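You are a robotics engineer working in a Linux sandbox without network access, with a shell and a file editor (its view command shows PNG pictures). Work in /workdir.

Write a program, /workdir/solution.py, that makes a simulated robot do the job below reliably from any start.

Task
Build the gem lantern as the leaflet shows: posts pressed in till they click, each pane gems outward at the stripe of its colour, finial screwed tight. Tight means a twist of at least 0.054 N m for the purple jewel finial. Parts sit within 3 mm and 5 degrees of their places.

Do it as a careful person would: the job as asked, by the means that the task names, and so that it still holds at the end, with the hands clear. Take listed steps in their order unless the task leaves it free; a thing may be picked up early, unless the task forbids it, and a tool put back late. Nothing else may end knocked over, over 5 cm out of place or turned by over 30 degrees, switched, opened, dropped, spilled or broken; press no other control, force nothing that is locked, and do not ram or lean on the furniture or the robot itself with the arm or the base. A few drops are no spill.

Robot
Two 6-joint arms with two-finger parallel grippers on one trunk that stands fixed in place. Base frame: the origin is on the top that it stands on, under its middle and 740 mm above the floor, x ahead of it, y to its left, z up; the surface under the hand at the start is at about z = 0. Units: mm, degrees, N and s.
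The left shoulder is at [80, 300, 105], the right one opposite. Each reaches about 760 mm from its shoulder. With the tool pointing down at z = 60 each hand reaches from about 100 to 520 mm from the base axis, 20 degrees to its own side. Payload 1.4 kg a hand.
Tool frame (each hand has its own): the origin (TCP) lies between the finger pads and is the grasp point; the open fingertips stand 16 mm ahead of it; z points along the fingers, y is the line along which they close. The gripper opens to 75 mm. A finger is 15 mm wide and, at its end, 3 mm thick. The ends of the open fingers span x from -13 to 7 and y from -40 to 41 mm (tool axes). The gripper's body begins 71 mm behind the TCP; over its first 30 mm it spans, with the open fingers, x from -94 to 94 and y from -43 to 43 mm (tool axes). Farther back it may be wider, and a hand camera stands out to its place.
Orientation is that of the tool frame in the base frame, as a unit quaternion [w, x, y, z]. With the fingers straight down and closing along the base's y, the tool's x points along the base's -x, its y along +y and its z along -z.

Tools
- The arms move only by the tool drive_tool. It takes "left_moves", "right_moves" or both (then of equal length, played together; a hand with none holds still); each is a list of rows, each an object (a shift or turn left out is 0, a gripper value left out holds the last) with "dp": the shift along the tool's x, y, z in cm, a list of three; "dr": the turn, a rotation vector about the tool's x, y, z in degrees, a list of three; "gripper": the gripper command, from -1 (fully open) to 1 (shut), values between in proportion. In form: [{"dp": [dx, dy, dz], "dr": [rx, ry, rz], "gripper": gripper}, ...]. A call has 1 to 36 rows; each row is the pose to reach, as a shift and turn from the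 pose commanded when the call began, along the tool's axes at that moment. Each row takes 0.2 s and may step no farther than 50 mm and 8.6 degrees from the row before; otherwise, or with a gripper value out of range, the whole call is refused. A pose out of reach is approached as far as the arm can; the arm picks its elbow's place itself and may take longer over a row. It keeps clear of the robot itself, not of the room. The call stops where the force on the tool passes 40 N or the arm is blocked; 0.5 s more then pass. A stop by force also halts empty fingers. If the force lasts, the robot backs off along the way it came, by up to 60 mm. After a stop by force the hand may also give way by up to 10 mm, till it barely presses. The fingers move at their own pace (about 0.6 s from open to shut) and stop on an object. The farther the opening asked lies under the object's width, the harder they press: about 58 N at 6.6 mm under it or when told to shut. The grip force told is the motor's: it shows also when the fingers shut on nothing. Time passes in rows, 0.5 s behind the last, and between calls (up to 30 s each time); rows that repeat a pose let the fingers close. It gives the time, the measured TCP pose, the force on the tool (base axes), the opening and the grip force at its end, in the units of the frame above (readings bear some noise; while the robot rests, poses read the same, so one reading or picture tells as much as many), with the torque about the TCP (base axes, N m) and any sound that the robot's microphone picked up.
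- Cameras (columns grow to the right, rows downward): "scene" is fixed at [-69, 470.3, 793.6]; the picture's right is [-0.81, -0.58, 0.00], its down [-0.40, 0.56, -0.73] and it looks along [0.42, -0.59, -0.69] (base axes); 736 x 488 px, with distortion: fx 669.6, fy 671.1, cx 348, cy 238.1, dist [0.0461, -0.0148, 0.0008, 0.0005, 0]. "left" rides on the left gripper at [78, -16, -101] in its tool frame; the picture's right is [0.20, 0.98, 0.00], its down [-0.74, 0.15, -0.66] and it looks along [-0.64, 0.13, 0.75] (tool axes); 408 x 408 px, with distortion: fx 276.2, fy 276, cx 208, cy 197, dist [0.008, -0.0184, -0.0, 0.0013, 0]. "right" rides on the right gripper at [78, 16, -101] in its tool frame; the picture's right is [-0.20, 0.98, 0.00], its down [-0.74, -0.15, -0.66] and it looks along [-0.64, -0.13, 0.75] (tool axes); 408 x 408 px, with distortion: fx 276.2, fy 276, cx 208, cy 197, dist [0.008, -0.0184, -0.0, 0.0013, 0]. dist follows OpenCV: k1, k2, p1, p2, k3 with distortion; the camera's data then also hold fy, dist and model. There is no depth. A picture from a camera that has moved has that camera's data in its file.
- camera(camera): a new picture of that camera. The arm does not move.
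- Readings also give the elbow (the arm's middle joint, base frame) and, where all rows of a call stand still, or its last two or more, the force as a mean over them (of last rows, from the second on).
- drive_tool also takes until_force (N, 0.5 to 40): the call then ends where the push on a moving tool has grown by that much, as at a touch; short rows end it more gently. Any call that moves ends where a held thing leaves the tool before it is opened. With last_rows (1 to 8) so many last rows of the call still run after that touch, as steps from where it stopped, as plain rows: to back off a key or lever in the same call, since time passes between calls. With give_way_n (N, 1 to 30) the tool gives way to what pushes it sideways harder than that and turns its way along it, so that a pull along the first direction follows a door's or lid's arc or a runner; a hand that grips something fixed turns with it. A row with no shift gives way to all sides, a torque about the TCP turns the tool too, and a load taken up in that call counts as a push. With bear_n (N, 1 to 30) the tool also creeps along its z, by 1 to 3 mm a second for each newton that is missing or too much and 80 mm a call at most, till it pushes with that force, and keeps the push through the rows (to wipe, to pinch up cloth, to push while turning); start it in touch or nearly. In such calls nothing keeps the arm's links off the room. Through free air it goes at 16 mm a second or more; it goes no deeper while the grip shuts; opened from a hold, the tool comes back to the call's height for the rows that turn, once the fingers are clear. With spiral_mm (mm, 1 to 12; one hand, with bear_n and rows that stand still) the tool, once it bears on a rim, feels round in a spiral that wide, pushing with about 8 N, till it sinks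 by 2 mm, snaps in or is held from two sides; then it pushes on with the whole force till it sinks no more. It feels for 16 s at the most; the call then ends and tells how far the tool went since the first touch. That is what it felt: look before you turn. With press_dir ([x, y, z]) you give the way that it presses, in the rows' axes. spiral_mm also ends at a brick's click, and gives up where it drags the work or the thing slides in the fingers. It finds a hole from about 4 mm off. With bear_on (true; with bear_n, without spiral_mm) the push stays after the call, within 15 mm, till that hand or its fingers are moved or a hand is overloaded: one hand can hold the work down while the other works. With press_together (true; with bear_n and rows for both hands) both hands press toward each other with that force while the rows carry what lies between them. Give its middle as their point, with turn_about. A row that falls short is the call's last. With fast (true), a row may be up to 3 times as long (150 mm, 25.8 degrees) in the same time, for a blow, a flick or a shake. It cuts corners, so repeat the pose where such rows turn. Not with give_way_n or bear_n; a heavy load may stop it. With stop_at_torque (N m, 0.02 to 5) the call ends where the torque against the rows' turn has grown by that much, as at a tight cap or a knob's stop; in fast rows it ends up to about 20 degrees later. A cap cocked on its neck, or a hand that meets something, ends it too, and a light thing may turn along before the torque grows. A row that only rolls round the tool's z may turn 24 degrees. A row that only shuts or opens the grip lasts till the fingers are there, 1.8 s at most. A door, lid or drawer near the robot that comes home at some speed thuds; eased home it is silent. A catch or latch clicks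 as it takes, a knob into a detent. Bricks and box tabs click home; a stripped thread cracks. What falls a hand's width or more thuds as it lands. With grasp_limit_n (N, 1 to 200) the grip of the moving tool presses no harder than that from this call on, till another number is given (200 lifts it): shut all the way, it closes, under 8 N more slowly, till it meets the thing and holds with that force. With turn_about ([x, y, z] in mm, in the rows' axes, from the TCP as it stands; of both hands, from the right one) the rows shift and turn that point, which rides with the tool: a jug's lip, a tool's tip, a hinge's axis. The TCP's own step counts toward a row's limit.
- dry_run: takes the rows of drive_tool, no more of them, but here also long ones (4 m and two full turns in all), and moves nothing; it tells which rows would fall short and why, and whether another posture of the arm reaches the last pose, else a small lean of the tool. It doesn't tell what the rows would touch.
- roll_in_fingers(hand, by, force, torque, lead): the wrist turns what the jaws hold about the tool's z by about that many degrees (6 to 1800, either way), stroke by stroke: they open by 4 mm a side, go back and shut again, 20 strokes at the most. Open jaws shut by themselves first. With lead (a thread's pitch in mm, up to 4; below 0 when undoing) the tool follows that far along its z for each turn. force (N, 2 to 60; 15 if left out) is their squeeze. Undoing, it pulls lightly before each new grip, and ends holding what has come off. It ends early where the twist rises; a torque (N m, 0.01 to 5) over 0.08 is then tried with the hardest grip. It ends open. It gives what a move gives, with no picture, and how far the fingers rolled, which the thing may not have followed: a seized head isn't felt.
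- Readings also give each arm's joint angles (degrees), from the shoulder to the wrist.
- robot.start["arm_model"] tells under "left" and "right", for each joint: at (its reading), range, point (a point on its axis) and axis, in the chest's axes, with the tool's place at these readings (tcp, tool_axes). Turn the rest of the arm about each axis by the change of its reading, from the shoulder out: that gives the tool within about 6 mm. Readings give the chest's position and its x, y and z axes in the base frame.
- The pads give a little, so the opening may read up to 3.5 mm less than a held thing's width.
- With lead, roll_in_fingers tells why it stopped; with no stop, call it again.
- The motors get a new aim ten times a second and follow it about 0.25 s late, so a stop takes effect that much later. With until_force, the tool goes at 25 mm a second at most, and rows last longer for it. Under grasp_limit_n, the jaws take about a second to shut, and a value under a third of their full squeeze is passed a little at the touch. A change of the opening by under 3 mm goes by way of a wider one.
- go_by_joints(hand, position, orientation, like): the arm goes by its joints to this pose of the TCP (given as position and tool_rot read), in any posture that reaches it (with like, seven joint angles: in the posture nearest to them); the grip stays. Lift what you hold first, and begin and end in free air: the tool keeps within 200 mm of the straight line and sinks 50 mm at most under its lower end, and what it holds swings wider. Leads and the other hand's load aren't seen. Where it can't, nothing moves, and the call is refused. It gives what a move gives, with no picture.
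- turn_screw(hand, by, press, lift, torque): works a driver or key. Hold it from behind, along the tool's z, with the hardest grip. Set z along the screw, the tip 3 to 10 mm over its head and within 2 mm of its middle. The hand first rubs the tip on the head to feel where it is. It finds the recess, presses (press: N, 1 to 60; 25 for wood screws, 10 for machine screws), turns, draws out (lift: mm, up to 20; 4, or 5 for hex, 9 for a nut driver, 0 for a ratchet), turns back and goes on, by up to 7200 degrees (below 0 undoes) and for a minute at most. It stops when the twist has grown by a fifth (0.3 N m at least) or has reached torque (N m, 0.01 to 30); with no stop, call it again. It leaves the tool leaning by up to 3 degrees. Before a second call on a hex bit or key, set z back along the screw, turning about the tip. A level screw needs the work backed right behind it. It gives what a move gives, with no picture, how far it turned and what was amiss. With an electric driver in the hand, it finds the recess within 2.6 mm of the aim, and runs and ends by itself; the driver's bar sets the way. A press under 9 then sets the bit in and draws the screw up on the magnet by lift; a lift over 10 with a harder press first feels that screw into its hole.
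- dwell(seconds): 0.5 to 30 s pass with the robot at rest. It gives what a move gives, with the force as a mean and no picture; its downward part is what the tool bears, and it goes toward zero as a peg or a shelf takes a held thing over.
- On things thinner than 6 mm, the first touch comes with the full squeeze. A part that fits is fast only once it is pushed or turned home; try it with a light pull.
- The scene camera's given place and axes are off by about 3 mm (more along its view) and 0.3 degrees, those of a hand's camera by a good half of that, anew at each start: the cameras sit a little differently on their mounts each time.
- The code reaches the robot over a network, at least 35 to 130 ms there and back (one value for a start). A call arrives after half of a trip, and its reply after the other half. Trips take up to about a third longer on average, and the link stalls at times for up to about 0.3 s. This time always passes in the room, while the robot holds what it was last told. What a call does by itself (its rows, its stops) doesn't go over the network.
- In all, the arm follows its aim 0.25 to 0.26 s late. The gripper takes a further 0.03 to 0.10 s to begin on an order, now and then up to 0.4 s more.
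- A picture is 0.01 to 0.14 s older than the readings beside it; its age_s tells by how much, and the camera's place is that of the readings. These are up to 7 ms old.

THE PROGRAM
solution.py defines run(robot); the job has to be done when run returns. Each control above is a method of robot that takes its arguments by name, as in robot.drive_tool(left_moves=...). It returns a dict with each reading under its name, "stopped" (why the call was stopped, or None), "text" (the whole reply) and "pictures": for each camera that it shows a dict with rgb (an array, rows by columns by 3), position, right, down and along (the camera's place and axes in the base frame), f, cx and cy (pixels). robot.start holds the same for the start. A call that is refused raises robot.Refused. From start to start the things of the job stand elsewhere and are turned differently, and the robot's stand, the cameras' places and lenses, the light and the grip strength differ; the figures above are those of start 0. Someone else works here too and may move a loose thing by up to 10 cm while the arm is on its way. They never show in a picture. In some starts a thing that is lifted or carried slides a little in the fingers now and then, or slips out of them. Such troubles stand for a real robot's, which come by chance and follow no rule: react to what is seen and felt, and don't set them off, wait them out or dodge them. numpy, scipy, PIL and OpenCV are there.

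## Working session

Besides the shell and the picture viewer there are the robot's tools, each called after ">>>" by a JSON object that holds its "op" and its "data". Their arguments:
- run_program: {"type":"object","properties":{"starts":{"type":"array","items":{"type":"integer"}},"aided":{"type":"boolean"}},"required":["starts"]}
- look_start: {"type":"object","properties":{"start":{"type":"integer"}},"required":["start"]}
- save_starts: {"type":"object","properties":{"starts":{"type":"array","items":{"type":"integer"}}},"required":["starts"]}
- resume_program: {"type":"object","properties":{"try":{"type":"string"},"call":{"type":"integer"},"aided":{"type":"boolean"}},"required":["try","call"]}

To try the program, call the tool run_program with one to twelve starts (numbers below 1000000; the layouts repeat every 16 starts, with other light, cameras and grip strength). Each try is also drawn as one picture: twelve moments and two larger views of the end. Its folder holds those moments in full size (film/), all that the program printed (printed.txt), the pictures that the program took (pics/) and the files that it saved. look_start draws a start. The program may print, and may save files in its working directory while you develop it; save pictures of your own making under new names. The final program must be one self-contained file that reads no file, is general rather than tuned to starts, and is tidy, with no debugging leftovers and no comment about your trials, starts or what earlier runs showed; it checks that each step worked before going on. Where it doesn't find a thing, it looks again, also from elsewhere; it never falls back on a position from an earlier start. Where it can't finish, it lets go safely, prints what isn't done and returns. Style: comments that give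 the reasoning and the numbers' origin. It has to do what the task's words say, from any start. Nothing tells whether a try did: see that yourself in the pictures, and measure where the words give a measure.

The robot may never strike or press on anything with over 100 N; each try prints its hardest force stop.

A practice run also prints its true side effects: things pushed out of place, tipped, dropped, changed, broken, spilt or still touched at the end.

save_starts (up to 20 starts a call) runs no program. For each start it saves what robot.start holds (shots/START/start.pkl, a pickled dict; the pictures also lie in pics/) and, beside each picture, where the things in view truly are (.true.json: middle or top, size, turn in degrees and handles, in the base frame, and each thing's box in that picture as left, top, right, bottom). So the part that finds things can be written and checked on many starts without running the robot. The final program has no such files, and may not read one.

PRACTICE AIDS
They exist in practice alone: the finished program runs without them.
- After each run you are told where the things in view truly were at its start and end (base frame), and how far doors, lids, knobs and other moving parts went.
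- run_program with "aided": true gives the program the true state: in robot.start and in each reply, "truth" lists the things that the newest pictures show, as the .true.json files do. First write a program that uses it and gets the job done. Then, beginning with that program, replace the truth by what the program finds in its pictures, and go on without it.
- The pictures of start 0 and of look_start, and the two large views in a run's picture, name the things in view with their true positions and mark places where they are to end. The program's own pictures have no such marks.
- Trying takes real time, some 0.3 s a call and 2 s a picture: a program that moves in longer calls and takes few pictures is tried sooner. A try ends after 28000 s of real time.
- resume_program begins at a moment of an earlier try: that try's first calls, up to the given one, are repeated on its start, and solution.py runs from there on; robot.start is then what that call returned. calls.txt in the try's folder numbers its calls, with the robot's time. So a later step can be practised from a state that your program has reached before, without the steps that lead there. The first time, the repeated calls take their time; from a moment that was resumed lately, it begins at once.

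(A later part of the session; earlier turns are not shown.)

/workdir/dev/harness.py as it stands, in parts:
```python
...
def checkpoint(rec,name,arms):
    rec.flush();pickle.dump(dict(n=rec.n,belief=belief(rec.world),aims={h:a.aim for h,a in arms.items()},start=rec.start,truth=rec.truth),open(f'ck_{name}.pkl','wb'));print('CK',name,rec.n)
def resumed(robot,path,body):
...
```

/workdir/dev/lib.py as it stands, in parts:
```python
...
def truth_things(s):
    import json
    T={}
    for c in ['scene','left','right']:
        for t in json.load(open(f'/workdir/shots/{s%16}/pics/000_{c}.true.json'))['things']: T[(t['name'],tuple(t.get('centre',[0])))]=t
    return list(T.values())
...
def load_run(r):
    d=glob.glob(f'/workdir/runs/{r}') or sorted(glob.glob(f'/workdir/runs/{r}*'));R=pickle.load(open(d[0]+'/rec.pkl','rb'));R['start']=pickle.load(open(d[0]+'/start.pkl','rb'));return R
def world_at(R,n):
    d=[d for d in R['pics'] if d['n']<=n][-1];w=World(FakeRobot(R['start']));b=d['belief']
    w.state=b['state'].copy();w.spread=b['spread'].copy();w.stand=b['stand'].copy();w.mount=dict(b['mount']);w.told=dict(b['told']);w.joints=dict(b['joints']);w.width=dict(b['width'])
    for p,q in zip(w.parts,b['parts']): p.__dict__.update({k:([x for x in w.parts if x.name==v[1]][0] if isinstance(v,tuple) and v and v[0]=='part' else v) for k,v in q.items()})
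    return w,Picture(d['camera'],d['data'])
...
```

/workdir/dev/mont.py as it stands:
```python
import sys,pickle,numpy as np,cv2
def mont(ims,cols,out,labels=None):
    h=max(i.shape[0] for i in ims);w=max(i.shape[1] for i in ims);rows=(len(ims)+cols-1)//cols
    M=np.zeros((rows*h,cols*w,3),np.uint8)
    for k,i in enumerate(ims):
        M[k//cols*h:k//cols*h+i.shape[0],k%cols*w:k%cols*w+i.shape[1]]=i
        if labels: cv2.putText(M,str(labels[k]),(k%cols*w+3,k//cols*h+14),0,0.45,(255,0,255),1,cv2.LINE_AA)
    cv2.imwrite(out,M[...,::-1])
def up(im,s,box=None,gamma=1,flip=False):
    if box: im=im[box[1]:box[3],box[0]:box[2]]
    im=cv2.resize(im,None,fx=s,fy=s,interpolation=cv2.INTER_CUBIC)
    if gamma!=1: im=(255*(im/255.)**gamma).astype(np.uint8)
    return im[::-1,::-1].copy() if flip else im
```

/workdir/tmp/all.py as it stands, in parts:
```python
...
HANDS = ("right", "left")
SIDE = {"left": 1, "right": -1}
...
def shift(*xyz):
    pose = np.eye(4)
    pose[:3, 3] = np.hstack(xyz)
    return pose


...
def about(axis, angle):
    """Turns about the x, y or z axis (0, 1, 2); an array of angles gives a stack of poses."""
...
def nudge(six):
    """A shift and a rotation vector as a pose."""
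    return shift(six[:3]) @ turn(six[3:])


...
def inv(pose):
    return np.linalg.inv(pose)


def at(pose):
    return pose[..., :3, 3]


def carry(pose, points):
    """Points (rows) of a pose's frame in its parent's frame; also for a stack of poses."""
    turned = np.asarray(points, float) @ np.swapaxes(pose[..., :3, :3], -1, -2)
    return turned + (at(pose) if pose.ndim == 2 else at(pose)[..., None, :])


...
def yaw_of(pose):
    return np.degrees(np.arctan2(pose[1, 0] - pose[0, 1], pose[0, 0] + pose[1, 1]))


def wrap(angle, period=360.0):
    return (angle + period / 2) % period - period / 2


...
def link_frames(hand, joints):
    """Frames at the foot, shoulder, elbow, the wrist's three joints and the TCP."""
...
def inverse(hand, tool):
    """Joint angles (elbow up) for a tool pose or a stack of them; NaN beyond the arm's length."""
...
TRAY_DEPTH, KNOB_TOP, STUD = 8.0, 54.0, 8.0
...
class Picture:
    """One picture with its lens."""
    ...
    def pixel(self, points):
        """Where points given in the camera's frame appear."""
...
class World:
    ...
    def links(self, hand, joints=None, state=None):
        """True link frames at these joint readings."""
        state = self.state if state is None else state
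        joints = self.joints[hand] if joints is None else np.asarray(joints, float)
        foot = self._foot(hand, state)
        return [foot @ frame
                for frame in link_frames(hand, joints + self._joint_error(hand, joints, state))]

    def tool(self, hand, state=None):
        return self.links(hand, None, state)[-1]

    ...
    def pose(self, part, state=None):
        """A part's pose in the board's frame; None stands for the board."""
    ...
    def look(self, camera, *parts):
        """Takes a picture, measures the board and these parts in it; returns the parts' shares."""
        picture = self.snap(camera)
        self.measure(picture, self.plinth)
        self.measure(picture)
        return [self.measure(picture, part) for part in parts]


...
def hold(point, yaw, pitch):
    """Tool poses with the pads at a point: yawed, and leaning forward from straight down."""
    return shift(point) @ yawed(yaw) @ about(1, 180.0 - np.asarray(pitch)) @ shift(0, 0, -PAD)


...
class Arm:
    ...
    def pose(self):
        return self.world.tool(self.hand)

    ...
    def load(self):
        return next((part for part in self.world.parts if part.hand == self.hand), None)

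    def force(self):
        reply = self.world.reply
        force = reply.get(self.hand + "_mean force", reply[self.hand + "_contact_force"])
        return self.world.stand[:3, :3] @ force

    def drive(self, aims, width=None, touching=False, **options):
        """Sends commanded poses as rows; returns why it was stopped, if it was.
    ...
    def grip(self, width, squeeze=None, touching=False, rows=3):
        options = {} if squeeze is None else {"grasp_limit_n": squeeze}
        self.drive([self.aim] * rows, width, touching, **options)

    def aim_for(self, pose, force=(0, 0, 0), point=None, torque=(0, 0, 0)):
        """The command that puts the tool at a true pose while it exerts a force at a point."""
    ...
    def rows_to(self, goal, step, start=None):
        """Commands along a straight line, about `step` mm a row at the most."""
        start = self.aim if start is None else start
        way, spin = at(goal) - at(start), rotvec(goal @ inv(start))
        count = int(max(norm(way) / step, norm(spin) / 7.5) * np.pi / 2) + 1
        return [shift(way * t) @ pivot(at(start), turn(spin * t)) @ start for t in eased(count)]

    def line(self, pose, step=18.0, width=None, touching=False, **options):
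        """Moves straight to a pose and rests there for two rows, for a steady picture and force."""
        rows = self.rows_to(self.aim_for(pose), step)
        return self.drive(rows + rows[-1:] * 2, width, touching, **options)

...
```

View /workdir/tmp/a.png

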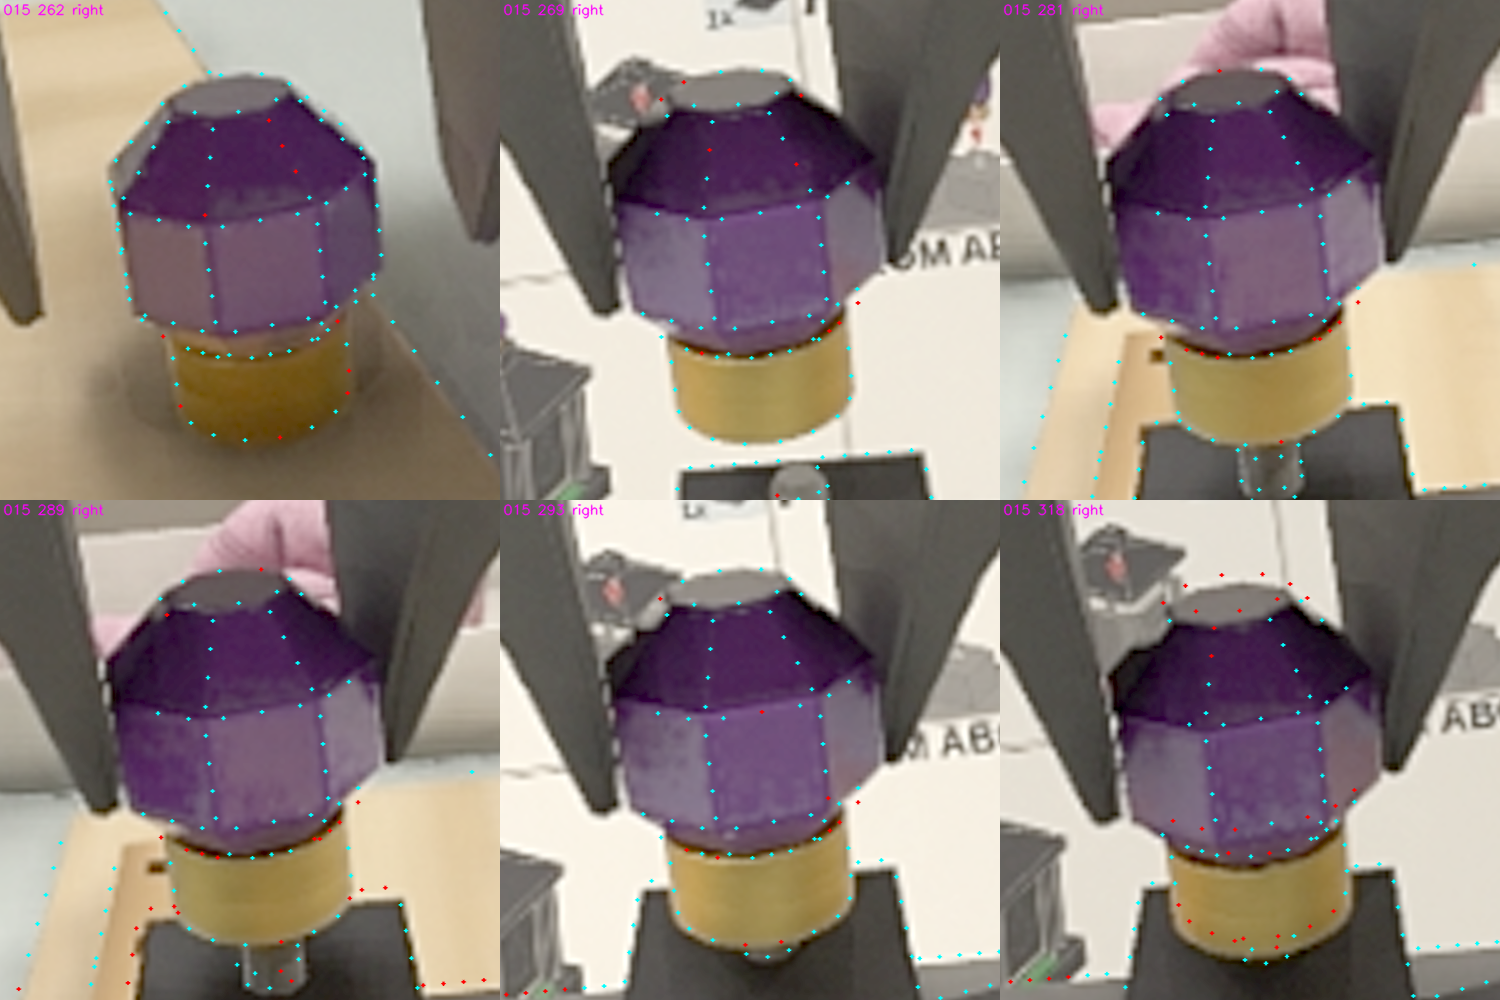

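```bash
cd /workdir/dev; cat > t12.py <<'E'
from lib import *
import sys
for run in sys.argv[1:]:
    R=load_run(run);last=None
    for d in R['pics']:
        if d['camera']=='scene' or not d['who']: continue
        w,p=world_at(R,d['n']);h=d['camera'];s=w.state.copy();play=s[w.slot[h,'play']].copy();s[w.slot[h,'play']]=0
        q=w.joints[h];dq=None if last is None else np.abs(q-last).max().round(1);last=q
        print(d['n'],h[0],d['who'][-22:].ljust(22),'dq',dq,'play',play,'tip',at(w.tool(h))-at(w.tool(h,s)))
E
python t12.py 015; python t12.py 012 | head -50
```

```text
259 r pick>look              dq None play [ 0.08  0.03  0.03 -0.04  0.02 -0.04] tip [ 0.05  0.23 -0.25]
262 r pick>look              dq 7.5 play [-0.13 -0.01  0.   -0.03  0.02  0.01] tip [ 0.03 -0.63  0.07]
269 r hover>look             dq 97.8 play [ 0.04  0.   -0.01  0.03  0.    0.05] tip [-0.32  0.13  0.02]
272 r hover>look             dq 45.9 play [ 0.15  0.05  0.02 -0.04  0.08  0.01] tip [-0.61  0.69 -0.39]
275 r hover>look             dq 45.8 play [ 0.06 -0.03  0.01  0.05 -0.07 -0.01] tip [-0.72  0.15  0.16]
281 r look                   dq 5.1 play [-0.09  0.    0.01  0.02 -0.01 -0.03] tip [ 0.47 -0.44 -0.07]
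295 r look                   dq 92.0 play [-0.01  0.01 -0.04  0.01  0.06  0.11] tip [0.24 0.01 0.14]
298 r look                   dq 92.7 play [ 0.11 -0.02  0.01  0.03  0.01 -0.04] tip [-0.72  0.31  0.04]
307 r look                   dq 92.2 play [ 0.02  0.01 -0.03  0.    0.06  0.07] tip [0.06 0.08 0.1 ]
310 r look                   dq 92.2 play [ 0.14 -0.01 -0.01  0.03  0.01 -0.05] tip [-0.89  0.5   0.06]
320 r look                   dq 92.2 play [-0.02  0.03 -0.03 -0.01  0.06  0.07] tip [ 0.32  0.03 -0.06]
323 r look                   dq 91.6 play [ 0.14 -0.   -0.    0.03  0.01 -0.06] tip [-0.82  0.48 -0.  ]
334 r look                   dq 91.4 play [-0.05  0.02 -0.03  0.03  0.05  0.1 ] tip [ 0.37 -0.21  0.03]
337 r look                   dq 91.5 play [ 0.12  0.02 -0.01  0.01 -0.01 -0.08] tip [-0.65  0.51 -0.11]
346 r look                   dq 91.5 play [-0.03  0.04 -0.02  0.    0.03  0.1 ] tip [ 0.28 -0.01 -0.2 ]
349 r look                   dq 91.5 play [ 0.11 -0.01 -0.03  0.02 -0.01 -0.09] tip [-0.62  0.44  0.16]
20 r install>pick>look      dq None play [-0.06  0.    0.01 -0.   -0.06  0.02] tip [ 0.04 -0.13 -0.08]
23 r install>pick>look      dq 11.5 play [ 0.04 -0.   -0.   -0.02 -0.04 -0.02] tip [-0.16  0.35 -0.03]
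28 r seat_candle>hover>look dq 38.8 play [-0.09 -0.01 -0.02 -0.03  0.   -0.04] tip [ 0.62 -0.17  0.14]
34 r stall>seat_candle>look dq 2.3 play [ 0.04 -0.   -0.    0.   -0.01 -0.05] tip [-0.25  0.21  0.02]
46 r install>release>look   dq 9.3 play [ 0.07  0.   -0.    0.   -0.01 -0.03] tip [-0.43  0.31 -0.01]
49 l install>pick>look      dq 44.1 play [-0.13 -0.    0.01 -0.02  0.02  0.03] tip [ 0.24  0.48 -0.03]
52 l install>pick>look      dq 8.2 play [-0.1   0.02  0.02 -0.02  0.   -0.  ] tip [ 0.12  0.35 -0.17]
58 l l>seat_post>hover>look dq 61.4 play [ 0.07 -0.01 -0.02 -0.06 -0.07 -0.01] tip [-0.32 -0.74  0.15]
69 l install>release>look   dq 2.2 play [ 0.05 -0.01 -0.02 -0.03 -0.04  0.02] tip [-0.26 -0.46  0.16]
71 l install>pick>look      dq 55.9 play [ 0.05  0.02  0.04 -0.04  0.06 -0.04] tip [ 0.05  0.03 -0.22]
74 l install>pick>look      dq 8.3 play [ 0.07  0.02  0.01 -0.05  0.11 -0.01] tip [ 0.19  0.07 -0.11]
79 l l>seat_post>hover>look dq 46.5 play [-0.04  0.02  0.   -0.02 -0.01  0.07] tip [ 0.16  0.04 -0.14]
94 l install>release>look   dq 2.9 play [ 0.05  0.01  0.01 -0.01 -0.05  0.02] tip [-0.38 -0.28 -0.11]
96 l install>pick>look      dq 60.5 play [ 0.05 -0.01 -0.01 -0.05  0.02 -0.03] tip [ 0.23 -0.07  0.06]
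99 l install>pick>look      dq 9.3 play [-0.05 -0.01 -0.03 -0.01  0.06 -0.01] tip [0.15 0.34 0.17]
105 l l>seat_post>hover>look dq 44.8 play [-0.12  0.01  0.02  0.04 -0.05 -0.08] tip [ 0.14  0.66 -0.14]
115 l install>release>look   dq 4.3 play [ 0.08  0.    0.02  0.05 -0.03 -0.09] tip [-0.55 -0.22 -0.08]
117 l install>pick>look      dq 50.4 play [ 0.03  0.   -0.01 -0.05 -0.02  0.05] tip [ 0.3  -0.14  0.03]
120 l install>pick>look      dq 9.0 play [-0.15 -0.02 -0.03 -0.03  0.08  0.06] tip [0.02 0.75 0.19]
127 l l>seat_post>hover>look dq 64.2 play [-0.08 -0.02 -0.01  0.03 -0.03  0.08] tip [0.11 0.28 0.14]
135 l install>release>look   dq 3.0 play [ 0.11 -0.01  0.    0.   -0.05 -0.01] tip [-0.49 -0.46  0.03]
138 l install>pick>look      dq 142.0 play [ 0.07  0.03  0.01  0.05 -0.03  0.05] tip [-0.34 -0.43 -0.2 ]
141 l install>pick>look      dq 11.4 play [-0.09  0.01 -0.    0.01  0.01  0.03] tip [ 0.14  0.56 -0.04]
146 l l>seat_pane>hover>look dq 63.9 play [-0.07 -0.    0.01  0.07  0.06 -0.06] tip [ 0.09  0.66 -0.08]
151 l install>seat_pane>look dq 5.8 play [-0.02  0.01 -0.03  0.08 -0.06 -0.03] tip [-0.21  0.09  0.07]
158 l install>release>look   dq 4.9 play [-0.    0.    0.01  0.04  0.02 -0.  ] tip [-0.09  0.19 -0.07]
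160 l install>pick>look      dq 47.2 play [ 0.13  0.01 -0.01 -0.02 -0.02  0.  ] tip [ 0.24 -0.85 -0.03]
163 l install>pick>look      dq 11.8 play [-0.01 -0.   -0.03 -0.03  0.01 -0.01] tip [0.24 0.1  0.17]
168 l l>seat_pane>hover>look dq 130.7 play [-0.07 -0.04 -0.03 -0.04  0.02 -0.02] tip [0.48 0.27 0.4 ]
173 l install>seat_pane>look dq 9.8 play [-0.01 -0.03 -0.08  0.    0.06 -0.02] tip [0.32 0.08 0.58]
179 l install>release>look   dq 6.0 play [ 0.03 -0.   -0.01 -0.   -0.02  0.02] tip [-0.15 -0.22  0.08]
182 r install>pick>look      dq 168.7 play [-0.09  0.02  0.   -0.04 -0.    0.06] tip [ 0.44 -0.44 -0.11]
185 r install>pick>look      dq 11.2 play [-0.06  0.01 -0.01 -0.03  0.03  0.03] tip [ 0.42 -0.36  0.02]
190 r l>seat_pane>hover>look dq 68.3 play [-0.07 -0.    0.01 -0.01 -0.03 -0.09] tip [ 0.3  -0.31 -0.04]
197 r install>seat_pane>look dq 3.5 play [-0.2  -0.05  0.1  -0.08 -0.3  -0.24] tip [ 0.36 -0.46  0.01]
204 r install>release>look   dq 5.7 play [ 0.01  0.01  0.01 -0.04 -0.02 -0.05] tip [ 0.03  0.16 -0.12]
206 r install>pick>look      dq 136.2 play [ 0.12  0.    0.    0.04  0.   -0.05] tip [-0.19  0.65 -0.04]
209 r install>pick>look      dq 10.8 play [-0.02  0.02  0.01 -0.02  0.01  0.01] tip [ 0.06 -0.12 -0.15]
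214 r l>seat_pane>hover>look dq 58.2 play [ 0.03 -0.03 -0.01  0.03  0.02  0.04] tip [-0.23 -0.06  0.2 ]
221 r install>seat_pane>look dq 12.9 play [ 0.09 -0.02 -0.    0.15  0.15  0.09] tip [-0.54 -0.47  0.03]
227 r install>release>look   dq 10.2 play [-0.02 -0.01  0.01  0.04  0.02 -0.01] tip [ 0.11 -0.28 -0.01]
```

```bash
cd /workdir/dev; cat > t13.py <<'E'
from lib import *
rows=[]
for run in ('012','013','014','015'):
    R=load_run(run);log={n:(name,kw,r) for n,name,kw,r in R['log']}
    def told(r,h):
        w,x,y,z=r[h+'_tool_rot'];T=shift(r[h+'_position']);T[:3,:3]=Rotation.from_quat([x,y,z,w]).as_matrix();return T
    lash={h:np.zeros(6) for h in HANDS};q={};hist={};T={}
    for n,(name,kw,r) in log.items():
        for h in HANDS:
            if h+'_moves' in kw:
                if h in q:
                    qs=[inverse(h,T[h]@nudge(np.r_[np.array(x['dp'])*10,x['dr']])) for x in kw[h+'_moves'][:-3]]+[inverse(h,told(r,h))]
                    for qq in qs:
                        if np.isfinite(qq).all(): lash[h]=np.clip(lash[h]-(qq-q[h]),-.1,.1);q[h]=qq
                T[h]=told(r,h);q[h]=inverse(h,T[h]);hist[h]=r
        d=[d for d in R['pics'] if d['n']==n and d['camera']!='scene' and d['who']]
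        if d and d[0]['camera'] in hist:
            w,p=world_at(R,n);h=p.camera;r=hist[h];F=np.array(r.get(h+'_mean force',r[h+'_contact_force']));M=np.array(r[h+'_ft_torque'])
            fr=link_frames(h,w.joints[h]);m=-SIDE[h]
            tau=[sg*f[:3,ax]@(np.cross(at(fr[-1])-at(f),F)/1000+M) for f,(ax,sg) in zip(fr,((2,m),(1,1),(1,1),(1,1),(0,m),(2,m)))]
            rows.append(np.r_[w.state[w.slot[h,'play']],lash[h],tau])
A=np.array(rows);print(len(A))
for j in range(6): print(j,'sd %.3f'%A[:,j].std(),'corr lash %.2f'%np.corrcoef(A[:,j],A[:,6+j])[0,1],'corr tau %.2f'%np.corrcoef(A[:,j],A[:,12+j])[0,1],'tau sd %.3f'%A[:,12+j].std(),np.polyfit(A[:,6+j],A[:,j],1))
print(A[np.argsort(A[:,6])][:,[0,6,12]].T)
E
python t13.py
```

```text
79
0 sd 0.086 corr lash 0.55 corr tau 0.48 tau sd 0.139 [0.55 0.01]
1 sd 0.019 corr lash 0.25 corr tau -0.19 tau sd 0.227 [0.06 0.  ]
2 sd 0.022 corr lash 0.03 corr tau -0.06 tau sd 0.460 [ 0.01 -0.  ]
3 sd 0.037 corr lash -0.07 corr tau 0.06 tau sd 0.345 [-0.03  0.  ]
4 sd 0.054 corr lash 0.28 corr tau 0.09 tau sd 0.055 [0.17 0.  ]
5 sd 0.055 corr lash -0.01 corr tau -0.19 tau sd 0.055 [-0.01 -0.  ]
[[-0.09  0.07  0.05 -0.12 -0.02 -0.   -0.07 -0.08 -0.09  0.11  0.03  0.09 -0.02 -0.2  -0.07 -0.06  0.03 -0.09 -0.   -0.07 -0.08 -0.25  0.1   0.07 -0.02 -0.09  0.04
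  -0.05 -0.13 -0.01  0.01 -0.15 -0.01 -0.11 -0.03 -0.1   0.04 -0.09  0.04 -0.01  0.06  0.08 -0.06  0.14 -0.13  0.08 -0.02  0.02 -0.04  0.01  0.07  0.04 -0.05 -0.07
   0.15  0.05  0.03 -0.01  0.13  0.11  0.08  0.03  0.07  0.05 -0.    0.13  0.16  0.05  0.04  0.    0.12  0.07  0.05  0.06  0.11  0.14  0.14  0.12  0.11]
 [-0.1  -0.1  -0.1  -0.1  -0.1  -0.1  -0.1  -0.1  -0.1  -0.1  -0.1  -0.1  -0.1  -0.1  -0.1  -0.1  -0.1  -0.1  -0.1  -0.1  -0.1  -0.1  -0.1  -0.1  -0.1  -0.1  -0.1
  -0.1  -0.1  -0.1  -0.1  -0.09 -0.09 -0.07 -0.06 -0.05 -0.03 -0.03 -0.02 -0.02 -0.02  0.    0.    0.    0.    0.    0.    0.    0.04  0.04  0.05  0.05  0.07  0.08
   0.09  0.1   0.1   0.1   0.1   0.1   0.1   0.1   0.1   0.1   0.1   0.1   0.1   0.1   0.1   0.1   0.1   0.1   0.1   0.1   0.1   0.1   0.1   0.1   0.1 ]
 [-0.16  0.05 -0.11 -0.05 -0.1  -0.08 -0.14  0.    0.07 -0.07  0.01 -0.16 -0.17 -0.07 -0.16 -0.07 -0.1  -0.   -0.05  0.   -0.04 -0.11  0.16  0.15 -0.25 -0.17 -0.14
  -0.25 -0.02 -0.04  0.03 -0.12  0.04 -0.04  0.1  -0.02  0.11  0.05 -0.18 -0.37 -0.01  0.14 -0.21  0.17 -0.03 -0.01 -0.02 -0.18 -0.09  0.07 -0.08  0.05 -0.04  0.12
   0.02  0.16  0.19 -0.03  0.07  0.15 -0.02  0.17 -0.05  0.04 -0.02  0.19  0.02  0.06  0.09 -0.    0.13  0.08  0.08  0.11  0.06  0.41  0.28  0.1   0.49]]
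```

```bash
cd /workdir; cat > solution.py <<'E'
import sys; sys.path.insert(0,'/workdir/dev')
from harness import *
from sol import *
def body(rec,B):
    w=B.world;R=B.arms['right'];f=w.finial
    toward=-at(w.links('right')[0]);hd=np.degrees(np.arctan2(toward[1],toward[0]))
    def tr():
        t=rec.truth['purple jewel finial'];r=rec.truth['black lantern roof']
        print('   TRUE',t['centre'],t['yaw'],t['tilt'],t['foot_top_z'],r['centre'],r['yaw'],r['tilt'],'tq',w.reply['right_ft_torque'])
    h=5.0
    def tool(a): return hold(carry(w.pose(w.roof),[0,0,KNOB_TOP+20+h]),hd+a,30)
    for k in range(30):
        aims=[R.aim_for(tool(45))]*3
        R.drive(aims[:1]);R.grip(0,10,touching=True,rows=1)
        aims=[R.aim_for(tool(a)) for a in np.linspace(45,-45,13)[1:]]
        st=R.drive(R.rows_to(aims[0],6)+aims[1:]+aims[-1:],touching=True,stop_at_torque=0.08);tr()
        if st:
            for i in range(6): R.drive([R.aim],touching=True);tr()
            break
        h=max(0,rec.truth['purple jewel finial']['foot_top_z'][0]-179)
        R.drive([R.aim]+[R.aim_for(tool(a)) for a in list(np.linspace(-45,45,13)[1:])+[45]],36)
        checkpoint(rec,'s%d'%k,B.arms)
    R.grip(42);tr();w.look('right',w.roof,f)
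def run(robot): resumed(robot,'015*/ck_five.pkl',body)
E
```

```text
(no output)
```

>>> {"op": "resume_program", "data": {"try": "015_start5", "call": 353, "aided": true}}

```text
start 5: the program ran to its end; ended at 771 s after 87 calls; force stops 0; side effects: none; picture: runs/016_start5/film.png
truly, at the start (base frame, mm): battery candle middle [300.0, -109.0, 38.0], turned 178.0 degrees; blue gem pane middle [403.0, 355.0, 58.0], turned -90.0 degrees; yellow gem pane middle [403.0, 235.0, 58.0], turned -90.0 degrees; green gem pane middle [403.0, -145.0, 58.0], turned -90.0 degrees; red gem pane middle [403.0, -265.0, 58.0], turned -90.0 degrees; black lantern roof middle [277.0, -227.0, 40.0], turned 93.0 degrees; grooved corner post middle [260.0, 360.0, 70.0], turned -90.0 degrees; grooved corner post middle [260.0, 310.0, 70.0], turned -90.0 degrees; grooved corner post middle [260.0, 260.0, 70.0], turned -90.0 degrees; grooved corner post middle [260.0, 210.0, 70.0], turned -90.0 degrees; purple jewel finial middle [314.0, -338.0, 25.0], turned -116.0 degrees; lantern project board middle [345.0, 45.0, 16.0], turned -90.0 degrees; black lantern plinth middle [310.0, 45.0, 21.0], turned -90.0 degrees; white washing basket middle [415.0, 590.0, 30.0], turned -90.0 degrees; pink t-shirt middle [314.0, 585.0, 36.0], its own corners (two of the hem, then the upper outer ends) [[307.0, 649.0, 5.0], [294.0, 617.0, 6.0], [333.0, 507.0, 5.0], [282.0, 663.0, 6.0]], the middle of its top edge [346.0, 644.0, 37.0], 20% lying open; gem lantern leaflet middle [614.0, 45.0, 133.0], turned -86.0 degrees
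truly, at the end (base frame, mm): black lantern roof middle [310.0, 45.0, 156.0], turned -180.0 degrees; grooved corner post middle [265.0, 90.0, 77.0], turned -180.0 degrees; grooved corner post middle [355.0, 0.0, 77.0], turned -90.0 degrees; purple jewel finial middle [310.0, 45.0, 195.0], turned -29.0 degrees; black lantern plinth middle [310.0, 45.0, 21.0], turned -90.0 degrees; lantern project board middle [345.0, 45.0, 16.0], turned -90.0 degrees; gem lantern leaflet middle [614.0, 45.0, 133.0], turned -86.0 degrees; pink t-shirt middle [314.0, 585.0, 36.0], its own corners (two of the hem, then the upper outer ends) [[307.0, 649.0, 5.0], [294.0, 617.0, 6.0], [333.0, 507.0, 5.0], [282.0, 663.0, 6.0]], the middle of its top edge [346.0, 644.0, 37.0], 20% lying open; white washing basket middle [415.0, 590.0, 30.0], turned -90.0 degrees
calls 440 real 333 cpu 1
```

```bash
cd /workdir; grep -e TRUE -e stop_at -e CK runs/016_start5/out.txt | sed "s/{'stop_at_torque': 0.08}//" | cut -c1-250 | tail -62; tail -20 runs/016_start5/out.txt | cut -c1-200
```

```text
   TRUE [309.0, 45.0, 200.0] 77.0 0 [184.0, 216.0] [309.0, 45.0, 157.0] 180.0 0 tq [0.03, -0.05, 0.0]
CK s1 361
364 R  14  t592 [303.2  55.1 220.1] F [ 1.   0.9 -0.3] w 25.0 g10  
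   TRUE [310.0, 45.0, 200.0] -13.0 0 [184.0, 216.0] [310.0, 45.0, 157.0] 180.0 0 tq [0.06, -0.02, 0.02]
CK s2 365
368 R  14  t602 [302.   55.4 219.8] F [ 0.1 -1.7 -0.1] w 25.3 g6  
   TRUE [310.0, 45.0, 199.0] -103.0 0 [183.0, 215.0] [310.0, 45.0, 156.0] 179.0 0 tq [0.02, 0.04, 0.02]
CK s3 369
372 R  14  t613 [303.5  55.2 219. ] F [0.9 1.2 1.8] w 24.9 g12  
   TRUE [310.0, 45.0, 199.0] 168.0 0 [183.0, 215.0] [310.0, 45.0, 156.0] 179.0 0 tq [-0.12, -0.1, 0.0]
CK s4 373
376 R  14  t624 [301.4  54.7 218.4] F [-0.9 -1.5 -0.1] w 25.3 g7  
   TRUE [309.0, 45.0, 199.0] 77.0 0 [183.0, 215.0] [309.0, 45.0, 156.0] 180.0 0 tq [0.02, -0.04, 0.04]
CK s5 377
380 R  14  t635 [302.1  54.4 218.9] F [-0.1 -2.6  0.1] w 24.5 g14  
   TRUE [309.0, 44.0, 199.0] -12.0 0 [183.0, 215.0] [309.0, 44.0, 157.0] 180.0 0 tq [0.02, -0.05, 0.0]
CK s6 381
384 R  14  t645 [301.7  55.3 218.2] F [ 0.1 -1.4  0.2] w 24.8 g7  
   TRUE [309.0, 45.0, 199.0] -102.0 0 [183.0, 215.0] [309.0, 45.0, 157.0] 180.0 0 tq [0.04, -0.02, -0.02]
CK s7 385
388 R  14  t654 [301.9  55.1 219. ] F [-1.2 -1.1 -3. ] w 25.1 g11  
   TRUE [310.0, 45.0, 199.0] 168.0 0 [183.0, 215.0] [310.0, 45.0, 158.0] 179.0 0 tq [0.05, 0.01, 0.03]
CK s8 389
392 R  14  t664 [302.6  54.8 217.8] F [-0.6 -2.  -0.2] w 24.8 g10  
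   TRUE [310.0, 45.0, 198.0] 79.0 0 [182.0, 214.0] [310.0, 45.0, 156.0] 180.0 0 tq [0.0, -0.03, 0.02]
CK s9 393
396 R  14  t675 [301.5  55.3 217.3] F [-1.  -2.2  0.2] w 25.1 g11  
   TRUE [309.0, 45.0, 198.0] -11.0 0 [182.0, 214.0] [309.0, 45.0, 157.0] 180.0 0 tq [0.02, 0.01, 0.01]
CK s10 397
400 R  14  t685 [302.2  55.3 217.6] F [-0.4 -2.1 -2.9] w 25.1 g11  
   TRUE [309.0, 45.0, 198.0] -101.0 0 [182.0, 214.0] [309.0, 45.0, 157.0] 180.0 0 tq [0.06, -0.04, 0.03]
CK s11 401
404 R  14  t695 [301.2  55.1 218.9] F [3.2 3.2 1.2] w 25.1 g10  
   TRUE [309.0, 45.0, 198.0] 169.0 0 [182.0, 214.0] [309.0, 45.0, 158.0] 180.0 0 tq [-0.01, -0.03, 0.04]
CK s12 405
408 R  14  t706 [302.3  54.5 217.5] F [-0.8 -2.3 -0.4] w 25.1 g10  
   TRUE [309.0, 44.0, 197.0] 79.0 0 [181.0, 214.0] [309.0, 44.0, 157.0] 180.0 0 tq [0.07, 0.02, 0.02]
CK s13 409
412 R  14  t715 [301.6  55.  217.2] F [-0.2 -2.6 -3.2] w 24.8 g14  
   TRUE [309.0, 45.0, 197.0] -11.0 0 [181.0, 213.0] [309.0, 45.0, 157.0] 180.0 0 tq [0.01, -0.04, 0.05]
CK s14 413
416 R  14  t726 [302.4  55.1 217.7] F [-0.3 -1.6 -1.8] w 25.1 g12  
   TRUE [310.0, 45.0, 197.0] -101.0 0 [181.0, 213.0] [310.0, 45.0, 157.0] 180.0 0 tq [0.02, -0.01, -0.01]
CK s15 417
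420 R  14  t736 [301.9  55.  217.5] F [-0.2 -0.9 -2.4] w 25.1 g8  
   TRUE [309.0, 45.0, 199.0] 169.0 0 [183.0, 215.0] [309.0, 45.0, 159.0] 179.0 0 tq [0.05, 0.01, 0.01]
CK s16 421
424 R  14  t746 [301.1  54.1 219.4] F [-1.1 -2.4 -3.2] w 25.3 g6  
   TRUE [308.0, 44.0, 198.0] 80.0 1 [182.0, 214.0] [309.0, 44.0, 159.0] 179.0 1 tq [0.06, 0.02, 0.04]
CK s17 425
428 R  14  t757 [302.6  55.1 218.4] F [ 0.1 -1.7 -0.8] w 24.9 g13  
   TRUE [310.0, 45.0, 195.0] -10.0 0 [179.0, 212.0] [310.0, 45.0, 156.0] 179.0 0 tq [-0.06, -0.03, 0.06]
CK s18 429
432 R  14  t765 [304.6  50.6 215.1] F [-0.1 -0.8 -0.9] w 25.0 g13 stopped in row 5 (right hand): the torque grew by the amount asked; the commanded pose is now the measured one stopped in row 5 (right hand): the torque grew by the amount asked; the c
   TRUE [310.0, 45.0, 196.0] -29.0 0 [179.0, 212.0] [310.0, 45.0, 156.0] -179.0 0 tq [0.04, -0.01, -0.04]
   TRUE [310.0, 45.0, 196.0] -29.0 0 [179.0, 212.0] [310.0, 45.0, 156.0] -179.0 0 tq [0.02, 0.02, -0.04]
   TRUE [310.0, 45.0, 196.0] -29.0 0 [179.0, 212.0] [310.0, 45.0, 156.0] -179.0 0 tq [0.04, -0.01, -0.04]
   TRUE [310.0, 45.0, 196.0] -29.0 0 [179.0, 212.0] [310.0, 45.0, 156.0] -179.0 0 tq [0.06, 0.01, 0.0]
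   TRUE [310.0, 45.0, 196.0] -29.0 0 [179.0, 212.0] [310.0, 45.0, 156.0] -179.0 0 tq [0.05, -0.04, -0.01]
   TRUE [310.0, 45.0, 196.0] -29.0 0 [179.0, 212.0] [310.0, 45.0, 156.0] -179.0 0 tq [0.05, -0.02, -0.02]
   TRUE [310.0, 45.0, 196.0] -29.0 0 [179.0, 212.0] [310.0, 45.0, 156.0] -179.0 0 tq [0.03, -0.03, 0.0]
   TRUE [310.0, 45.0, 195.0] -29.0 0 [179.0, 211.0] [310.0, 45.0, 156.0] -180.0 0 tq [0.03, 0.01, -0.03]
432 R  14 {'stop_at_torque': 0.08} t765 [304.6  50.6 215.1] F [-0.1 -0.8 -0.9] w 25.0 g13 stopped in row 5 (right hand): the torque grew by the amount asked; the commanded pose is now the measured one
   TRUE [310.0, 45.0, 196.0] -29.0 0 [179.0, 212.0] [310.0, 45.0, 156.0] -179.0 0 tq [0.04, -0.01, -0.04]
433 R  1  t766 [304.7  50.6 215.1] F [-0.4 -1.2 -1.6] w 25.0 g13  
   TRUE [310.0, 45.0, 196.0] -29.0 0 [179.0, 212.0] [310.0, 45.0, 156.0] -179.0 0 tq [0.02, 0.02, -0.04]
434 R  1  t767 [304.7  50.6 215.1] F [-0.9 -1.3 -2.1] w 25.0 g12  
   TRUE [310.0, 45.0, 196.0] -29.0 0 [179.0, 212.0] [310.0, 45.0, 156.0] -179.0 0 tq [0.04, -0.01, -0.04]
435 R  1  t767 [304.7  50.6 215.1] F [-0.8 -1.2 -2. ] w 25.0 g12  
   TRUE [310.0, 45.0, 196.0] -29.0 0 [179.0, 212.0] [310.0, 45.0, 156.0] -179.0 0 tq [0.06, 0.01, 0.0]
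436 R  1  t768 [304.7  50.6 215.1] F [-0.5 -1.  -1.8] w 25.0 g12  
   TRUE [310.0, 45.0, 196.0] -29.0 0 [179.0, 212.0] [310.0, 45.0, 156.0] -179.0 0 tq [0.05, -0.04, -0.01]
437 R  1  t769 [304.7  50.6 215.1] F [-0.6 -1.2 -1.5] w 25.0 g12  
   TRUE [310.0, 45.0, 196.0] -29.0 0 [179.0, 212.0] [310.0, 45.0, 156.0] -179.0 0 tq [0.05, -0.02, -0.02]
438 R  1  t770 [304.7  50.6 215.1] F [-1.1 -0.8 -1.5] w 25.0 g13  
   TRUE [310.0, 45.0, 196.0] -29.0 0 [179.0, 212.0] [310.0, 45.0, 156.0] -179.0 0 tq [0.03, -0.03, 0.0]
439 R grip 3  t771 [304.8  50.8 215.5] F [-1.  -1.  -1.1] w 41.8 g0  
   TRUE [310.0, 45.0, 195.0] -29.0 0 [179.0, 211.0] [310.0, 45.0, 156.0] -180.0 0 tq [0.03, 0.01, -0.03]
440 PIC right look
       board 0.95  dcam [-0.4 -0.2  0.2]
       roof 0.90 [ -0.1  -0.  125.5] r[  0.1   0.2 180. ] sd[0.1 0.1 0.1 0.  0.  0. ] dcam [ 0.2 -0.1 -0.1]
       finial 0.95 [  0.1  -0.1 179.8] r[ 0.2  0.9 -7.7] sd[0.2 0.1 0.4 0.3 0.4 0.4] dcam [-0. -0.  0.]
```

```bash
cd /workdir; for d in runs/004* runs/01[456]*; do echo $d $(stat -c '%w | %y' $d | cut -c12-19,50-58) $(ls -l --time-style=full-iso $d | awk '{print substr($7,1,8),$9}' | grep -e solution -e printed -e start.pkl| tr '\n' ' '); done; nproc; free -g | head -2
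cat > solution.py <<'E'
import sys; sys.path.insert(0,'/workdir/dev')
from harness import *
from sol import *
def body(rec,B):
    w=B.world;R=B.arms['right'];f=w.finial
    toward=-at(w.links('right')[0]);hd=np.degrees(np.arctan2(toward[1],toward[0]))
    def tr(a,tq):
        t=rec.truth['purple jewel finial'];r=rec.truth['black lantern roof'];p=rec.truth['black lantern plinth']
        print('   TRUE cmd %.0f hand %.1f'%(a,wrap(yaw_of(R.pose()@about(1,-150.))-hd)),t['yaw'],t['foot_top_z'],r['yaw'],p['yaw'],'tq',np.round(tq,3).tolist(),'F',R.force(),'g',w.reply['right_gripper_force'],R.heard)
    def tool(a): return hold(carry(w.pose(w.roof),[0,0,KNOB_TOP+19]),hd+a,30)
    for sq,angles in ((5,np.arange(45,15,-3)),(10,np.arange(45,20,-3)),(20,np.arange(45,10,-4)),(200,np.arange(45,10,-5))):
        R.line(tool(45));R.grip(0,sq,touching=True,rows=4)
        for a in angles:
            R.drive([R.aim_for(tool(a))],touching=True);tq=[w.reply['right_ft_torque']]
            for i in range(2): R.drive([R.aim],touching=True);tq.append(w.reply['right_ft_torque'])
            tr(a,np.mean(tq,0))
        R.grip(42);tr(0,0)
        R.drive([R.aim_for(tool(x)) for x in np.linspace(a,45,7)])
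def run(robot): resumed(robot,'016*/ck_s18.pkl',body)
E
```

```text
runs/004_start13 15:34:1315:37:53. 15:34:13 printed.txt 15:34:13 solution.py
runs/004_start5 15:34:0915:37:46. 15:34:09 printed.txt 15:34:09 solution.py
runs/004_start7 15:34:0515:38:22. 15:34:06 printed.txt 15:34:05 solution.py
runs/014_start5 16:43:5116:45:05. 16:44:44 printed.txt 16:43:51 solution.py 16:43:52 start.pkl
runs/015_start5 16:45:5316:50:05. 16:49:44 printed.txt 16:45:53 solution.py 16:46:32 start.pkl
runs/016_start5 16:53:0317:02:07. 17:01:29 printed.txt 16:53:03 solution.py 16:55:57 start.pkl
2
               total        used        free      shared  buff/cache   available
Mem:               3           0           3           0           0           3
```

>>> {"op": "resume_program", "data": {"try": "016_start5", "call": 429, "aided": true}}

```text
start 5: the program ran to its end; ended at 870 s after 121 calls; force stops 0; side effects: none; picture: runs/017_start5/film.png
truly, at the start (base frame, mm): battery candle middle [300.0, -109.0, 38.0], turned 178.0 degrees; blue gem pane middle [403.0, 355.0, 58.0], turned -90.0 degrees; yellow gem pane middle [403.0, 235.0, 58.0], turned -90.0 degrees; green gem pane middle [403.0, -145.0, 58.0], turned -90.0 degrees; red gem pane middle [403.0, -265.0, 58.0], turned -90.0 degrees; black lantern roof middle [277.0, -227.0, 40.0], turned 93.0 degrees; grooved corner post middle [260.0, 360.0, 70.0], turned -90.0 degrees; grooved corner post middle [260.0, 310.0, 70.0], turned -90.0 degrees; grooved corner post middle [260.0, 260.0, 70.0], turned -90.0 degrees; grooved corner post middle [260.0, 210.0, 70.0], turned -90.0 degrees; purple jewel finial middle [314.0, -338.0, 25.0], turned -116.0 degrees; lantern project board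 middle [345.0, 45.0, 16.0], turned -90.0 degrees; black lantern plinth middle [310.0, 45.0, 21.0], turned -90.0 degrees; white washing basket middle [415.0, 590.0, 30.0], turned -90.0 degrees; pink t-shirt middle [314.0, 585.0, 36.0], its own corners (two of the hem, then the upper outer ends) [[307.0, 649.0, 5.0], [294.0, 617.0, 6.0], [333.0, 507.0, 5.0], [282.0, 663.0, 6.0]], the middle of its top edge [346.0, 644.0, 37.0], 20% lying open; gem lantern leaflet middle [614.0, 45.0, 133.0], turned -86.0 degrees
truly, at the end (base frame, mm): green gem pane middle [295.0, 4.0, 82.0], turned -17.0 degrees; black lantern roof middle [308.0, 48.0, 156.0], turned 162.0 degrees; grooved corner post middle [252.0, 18.0, 77.0], turned 163.0 degrees; purple jewel finial middle [308.0, 48.0, 195.0], turned -53.0 degrees; black lantern plinth middle [308.0, 48.0, 21.0], turned -107.0 degrees; lantern project board middle [345.0, 45.0, 16.0], turned -90.0 degrees; gem lantern leaflet middle [614.0, 45.0, 133.0], turned -86.0 degrees; pink t-shirt middle [314.0, 585.0, 36.0], its own corners (two of the hem, then the upper outer ends) [[307.0, 649.0, 5.0], [294.0, 617.0, 6.0], [333.0, 507.0, 5.0], [282.0, 663.0, 6.0]], the middle of its top edge [346.0, 644.0, 37.0], 20% lying open; white washing basket middle [415.0, 590.0, 30.0], turned -90.0 degrees
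calls 550 real 134 cpu 0
```

```bash
cd /workdir; grep -e TRUE runs/017_start5/out.txt | cut -c1-200
```

```text
   TRUE cmd 45 hand 45.0 -10.0 [179.0, 211.0] 180.0 -90.0 tq [-0.05, 0.09, 0.02] F [1.2 1.9 2.1] g 7.0 
   TRUE cmd 42 hand 42.5 -12.0 [179.0, 211.0] 180.0 -90.0 tq [-0.02, 0.013, 0.057] F [1.6 1.4 1.7] g 5.8 
   TRUE cmd 39 hand 39.4 -15.0 [179.0, 211.0] 179.0 -90.0 tq [-0.01, -0.037, 0.04] F [1.5 1.7 2.2] g 6.8 
   TRUE cmd 36 hand 36.5 -18.0 [180.0, 212.0] 179.0 -90.0 tq [0.06, 0.003, 0.07] F [-0.9 -0.4  0.1] g 6.4 
   TRUE cmd 33 hand 33.5 -21.0 [179.0, 211.0] 179.0 -90.0 tq [0.03, -0.027, 0.07] F [0.  0.1 0.2] g 6.4 
   TRUE cmd 30 hand 30.5 -24.0 [179.0, 211.0] 179.0 -90.0 tq [-0.027, 0.05, 0.087] F [1.4 1.3 2.4] g 6.0 
   TRUE cmd 27 hand 28.0 -26.0 [179.0, 211.0] 179.0 -90.0 tq [0.007, 0.003, 0.093] F [1.5 1.8 1.2] g 6.7 
   TRUE cmd 24 hand 24.7 -29.0 [179.0, 211.0] 179.0 -90.0 tq [-0.01, -0.01, 0.117] F [1.5 0.9 0.4] g 6.5 
   TRUE cmd 21 hand 21.6 -32.0 [179.0, 211.0] 179.0 -90.0 tq [-0.01, 0.033, 0.093] F [2.1 1.7 1.7] g 6.6 
   TRUE cmd 18 hand 18.8 -34.0 [179.0, 211.0] 179.0 -90.0 tq [-0.03, 0.023, 0.117] F [2.  1.5 1.5] g 6.1 
   TRUE cmd 0 hand 18.1 -34.0 [179.0, 211.0] 179.0 -90.0 tq 0 F [0.3 0.4 0.4] g 0.0 
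   TRUE cmd 45 hand 45.2 -34.0 [179.0, 211.0] 179.0 -90.0 tq [0.057, -0.027, -0.023] F [1.1 1.  2.4] g 13.7 
   TRUE cmd 42 hand 43.1 -36.0 [179.0, 211.0] 179.0 -90.0 tq [-0.037, -0.027, 0.123] F [0.7 0.4 1.7] g 13.6 
   TRUE cmd 39 hand 40.2 -37.0 [179.0, 211.0] 179.0 -90.0 tq [0.03, -0.007, 0.163] F [-1.  -1.6  0.1] g 10.5 
   TRUE cmd 36 hand 37.5 -37.0 [179.0, 211.0] 179.0 -90.0 tq [-0.047, 0.05, 0.16] F [1.8 0.7 2.9] g 10.5 
   TRUE cmd 33 hand 34.5 -37.0 [179.0, 211.0] 179.0 -90.0 tq [-0.01, 0.027, 0.177] F [1.1 0.7 2.1] g 10.5 
   TRUE cmd 30 hand 31.5 -37.0 [179.0, 211.0] 179.0 -90.0 tq [-0.047, 0.053, 0.15] F [1.8 1.2 3.4] g 11.2 
   TRUE cmd 27 hand 28.4 -37.0 [179.0, 211.0] 179.0 -90.0 tq [-0.013, 0.073, 0.163] F [1.6 1.4 2.9] g 11.2 
   TRUE cmd 24 hand 25.4 -37.0 [179.0, 211.0] 179.0 -90.0 tq [-0.033, 0.07, 0.103] F [1.7 1.6 1.8] g 10.5 
   TRUE cmd 21 hand 22.7 -37.0 [179.0, 211.0] 179.0 -90.0 tq [-0.013, 0.003, 0.197] F [1.4 1.3 1.6] g 10.2 
   TRUE cmd 0 hand 21.7 -37.0 [179.0, 211.0] 179.0 -90.0 tq 0 F [1.5 1.4 1.2] g 0.2 
   TRUE cmd 45 hand 45.5 -37.0 [179.0, 211.0] 179.0 -90.0 tq [-0.023, -0.063, 0.033] F [0.7 0.6 1.4] g 16.0 
   TRUE cmd 41 hand 42.2 -37.0 [179.0, 211.0] 179.0 -90.0 tq [-0.033, 0.073, 0.193] F [ 0.  -0.7  1. ] g 15.8 
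   TRUE cmd 37 hand 39.0 -37.0 [179.0, 211.0] 179.0 -90.0 tq [-0.02, 0.033, 0.24] F [1.  0.4 1. ] g 16.1 
   TRUE cmd 33 hand 35.0 -37.0 [179.0, 211.0] 179.0 -90.0 tq [-0.05, 0.067, 0.257] F [2.1 1.5 1.5] g 15.9 
   TRUE cmd 29 hand 30.6 -37.0 [179.0, 211.0] 179.0 -90.0 tq [-0.03, 0.06, 0.247] F [2.  1.3 2.1] g 16.5 
   TRUE cmd 25 hand 26.7 -37.0 [180.0, 212.0] 179.0 -90.0 tq [0.02, -0.013, 0.183] F [-0.1 -1.2  0.1] g 16.1 
   TRUE cmd 21 hand 22.6 -37.0 [180.0, 212.0] 179.0 -90.0 tq [0.01, -0.02, 0.25] F [-0.8 -1.7 -2.1] g 16.4 
   TRUE cmd 17 hand 19.4 -37.0 [180.0, 212.0] 179.0 -90.0 tq [-0.003, 0.03, 0.277] F [1.7 0.7 1.5] g 16.7 
   TRUE cmd 13 hand 15.1 -37.0 [180.0, 212.0] 179.0 -91.0 tq [0.017, 0.027, 0.257] F [1.8 1.3 1.2] g 16.7 
   TRUE cmd 0 hand 13.7 -37.0 [179.0, 211.0] 179.0 -91.0 tq 0 F [-0.  -1.  -0.8] g 0.1 
   TRUE cmd 45 hand 45.3 -37.0 [179.0, 212.0] 179.0 -91.0 tq [-0.17, 0.09, 0.003] F [2.1 1.7 2.6] g 54.1 
   TRUE cmd 40 hand 42.9 -37.0 [180.0, 212.0] 178.0 -91.0 tq [-0.1, 0.093, 0.543] F [1.7 0.5 2.9] g 54.2 
   TRUE cmd 35 hand 38.5 -38.0 [180.0, 212.0] 178.0 -91.0 tq [-0.127, 0.087, 0.74] F [1.7 0.2 3.5] g 54.3 
   TRUE cmd 30 hand 34.0 -42.0 [180.0, 212.0] 174.0 -95.0 tq [-0.123, 0.05, 0.703] F [2.  0.6 3.5] g 54.1 
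   TRUE cmd 25 hand 29.2 -46.0 [180.0, 213.0] 170.0 -99.0 tq [-0.08, 0.01, 0.763] F [1.5 0.3 2.8] g 54.2 
   TRUE cmd 20 hand 24.8 -50.0 [180.0, 213.0] 166.0 -102.0 tq [-0.107, 0.027, 0.807] F [1.5 0.6 3.5] g 54.3 
   TRUE cmd 15 hand 19.4 -54.0 [181.0, 213.0] 162.0 -107.0 tq [-0.093, 0.05, 0.79] F [1.7 0.6 3.2] g 53.9 
   TRUE cmd 0 hand 15.6 -53.0 [179.0, 211.0] 162.0 -107.0 tq 0 F [-1.1 -1.  -0.9] g 0.1 
```

```bash
cd /workdir/dev; cat > t14.py <<'E'
from lib import *
ims=[];lab=[]
for name in ('candle','finial'):
  for s in range(16):
    st=pickle.load(open(f'/workdir/shots/{s}/start.pkl','rb'));p=Picture('scene',st['pictures']['scene'])
    t=[t for t in truth_things(s) if name in t['name']]
    if not t: ims.append(np.zeros((200,200,3),np.uint8));lab.append(str(s));continue
    c=p.pixel(carry(inv(p.told),t[0]['centre']));rr=40 if name=='candle' else 25;c=np.clip(c,rr,p.size-rr).astype(int)
    ims.append(cv2.resize(p.rgb[c[1]-rr:c[1]+rr,c[0]-rr:c[0]+rr],(200,200),interpolation=cv2.INTER_CUBIC));lab.append(str(s))
mont(ims,8,'/workdir/tmp/a.png',lab)
E
python t14.py
```

```text
(no output)
```

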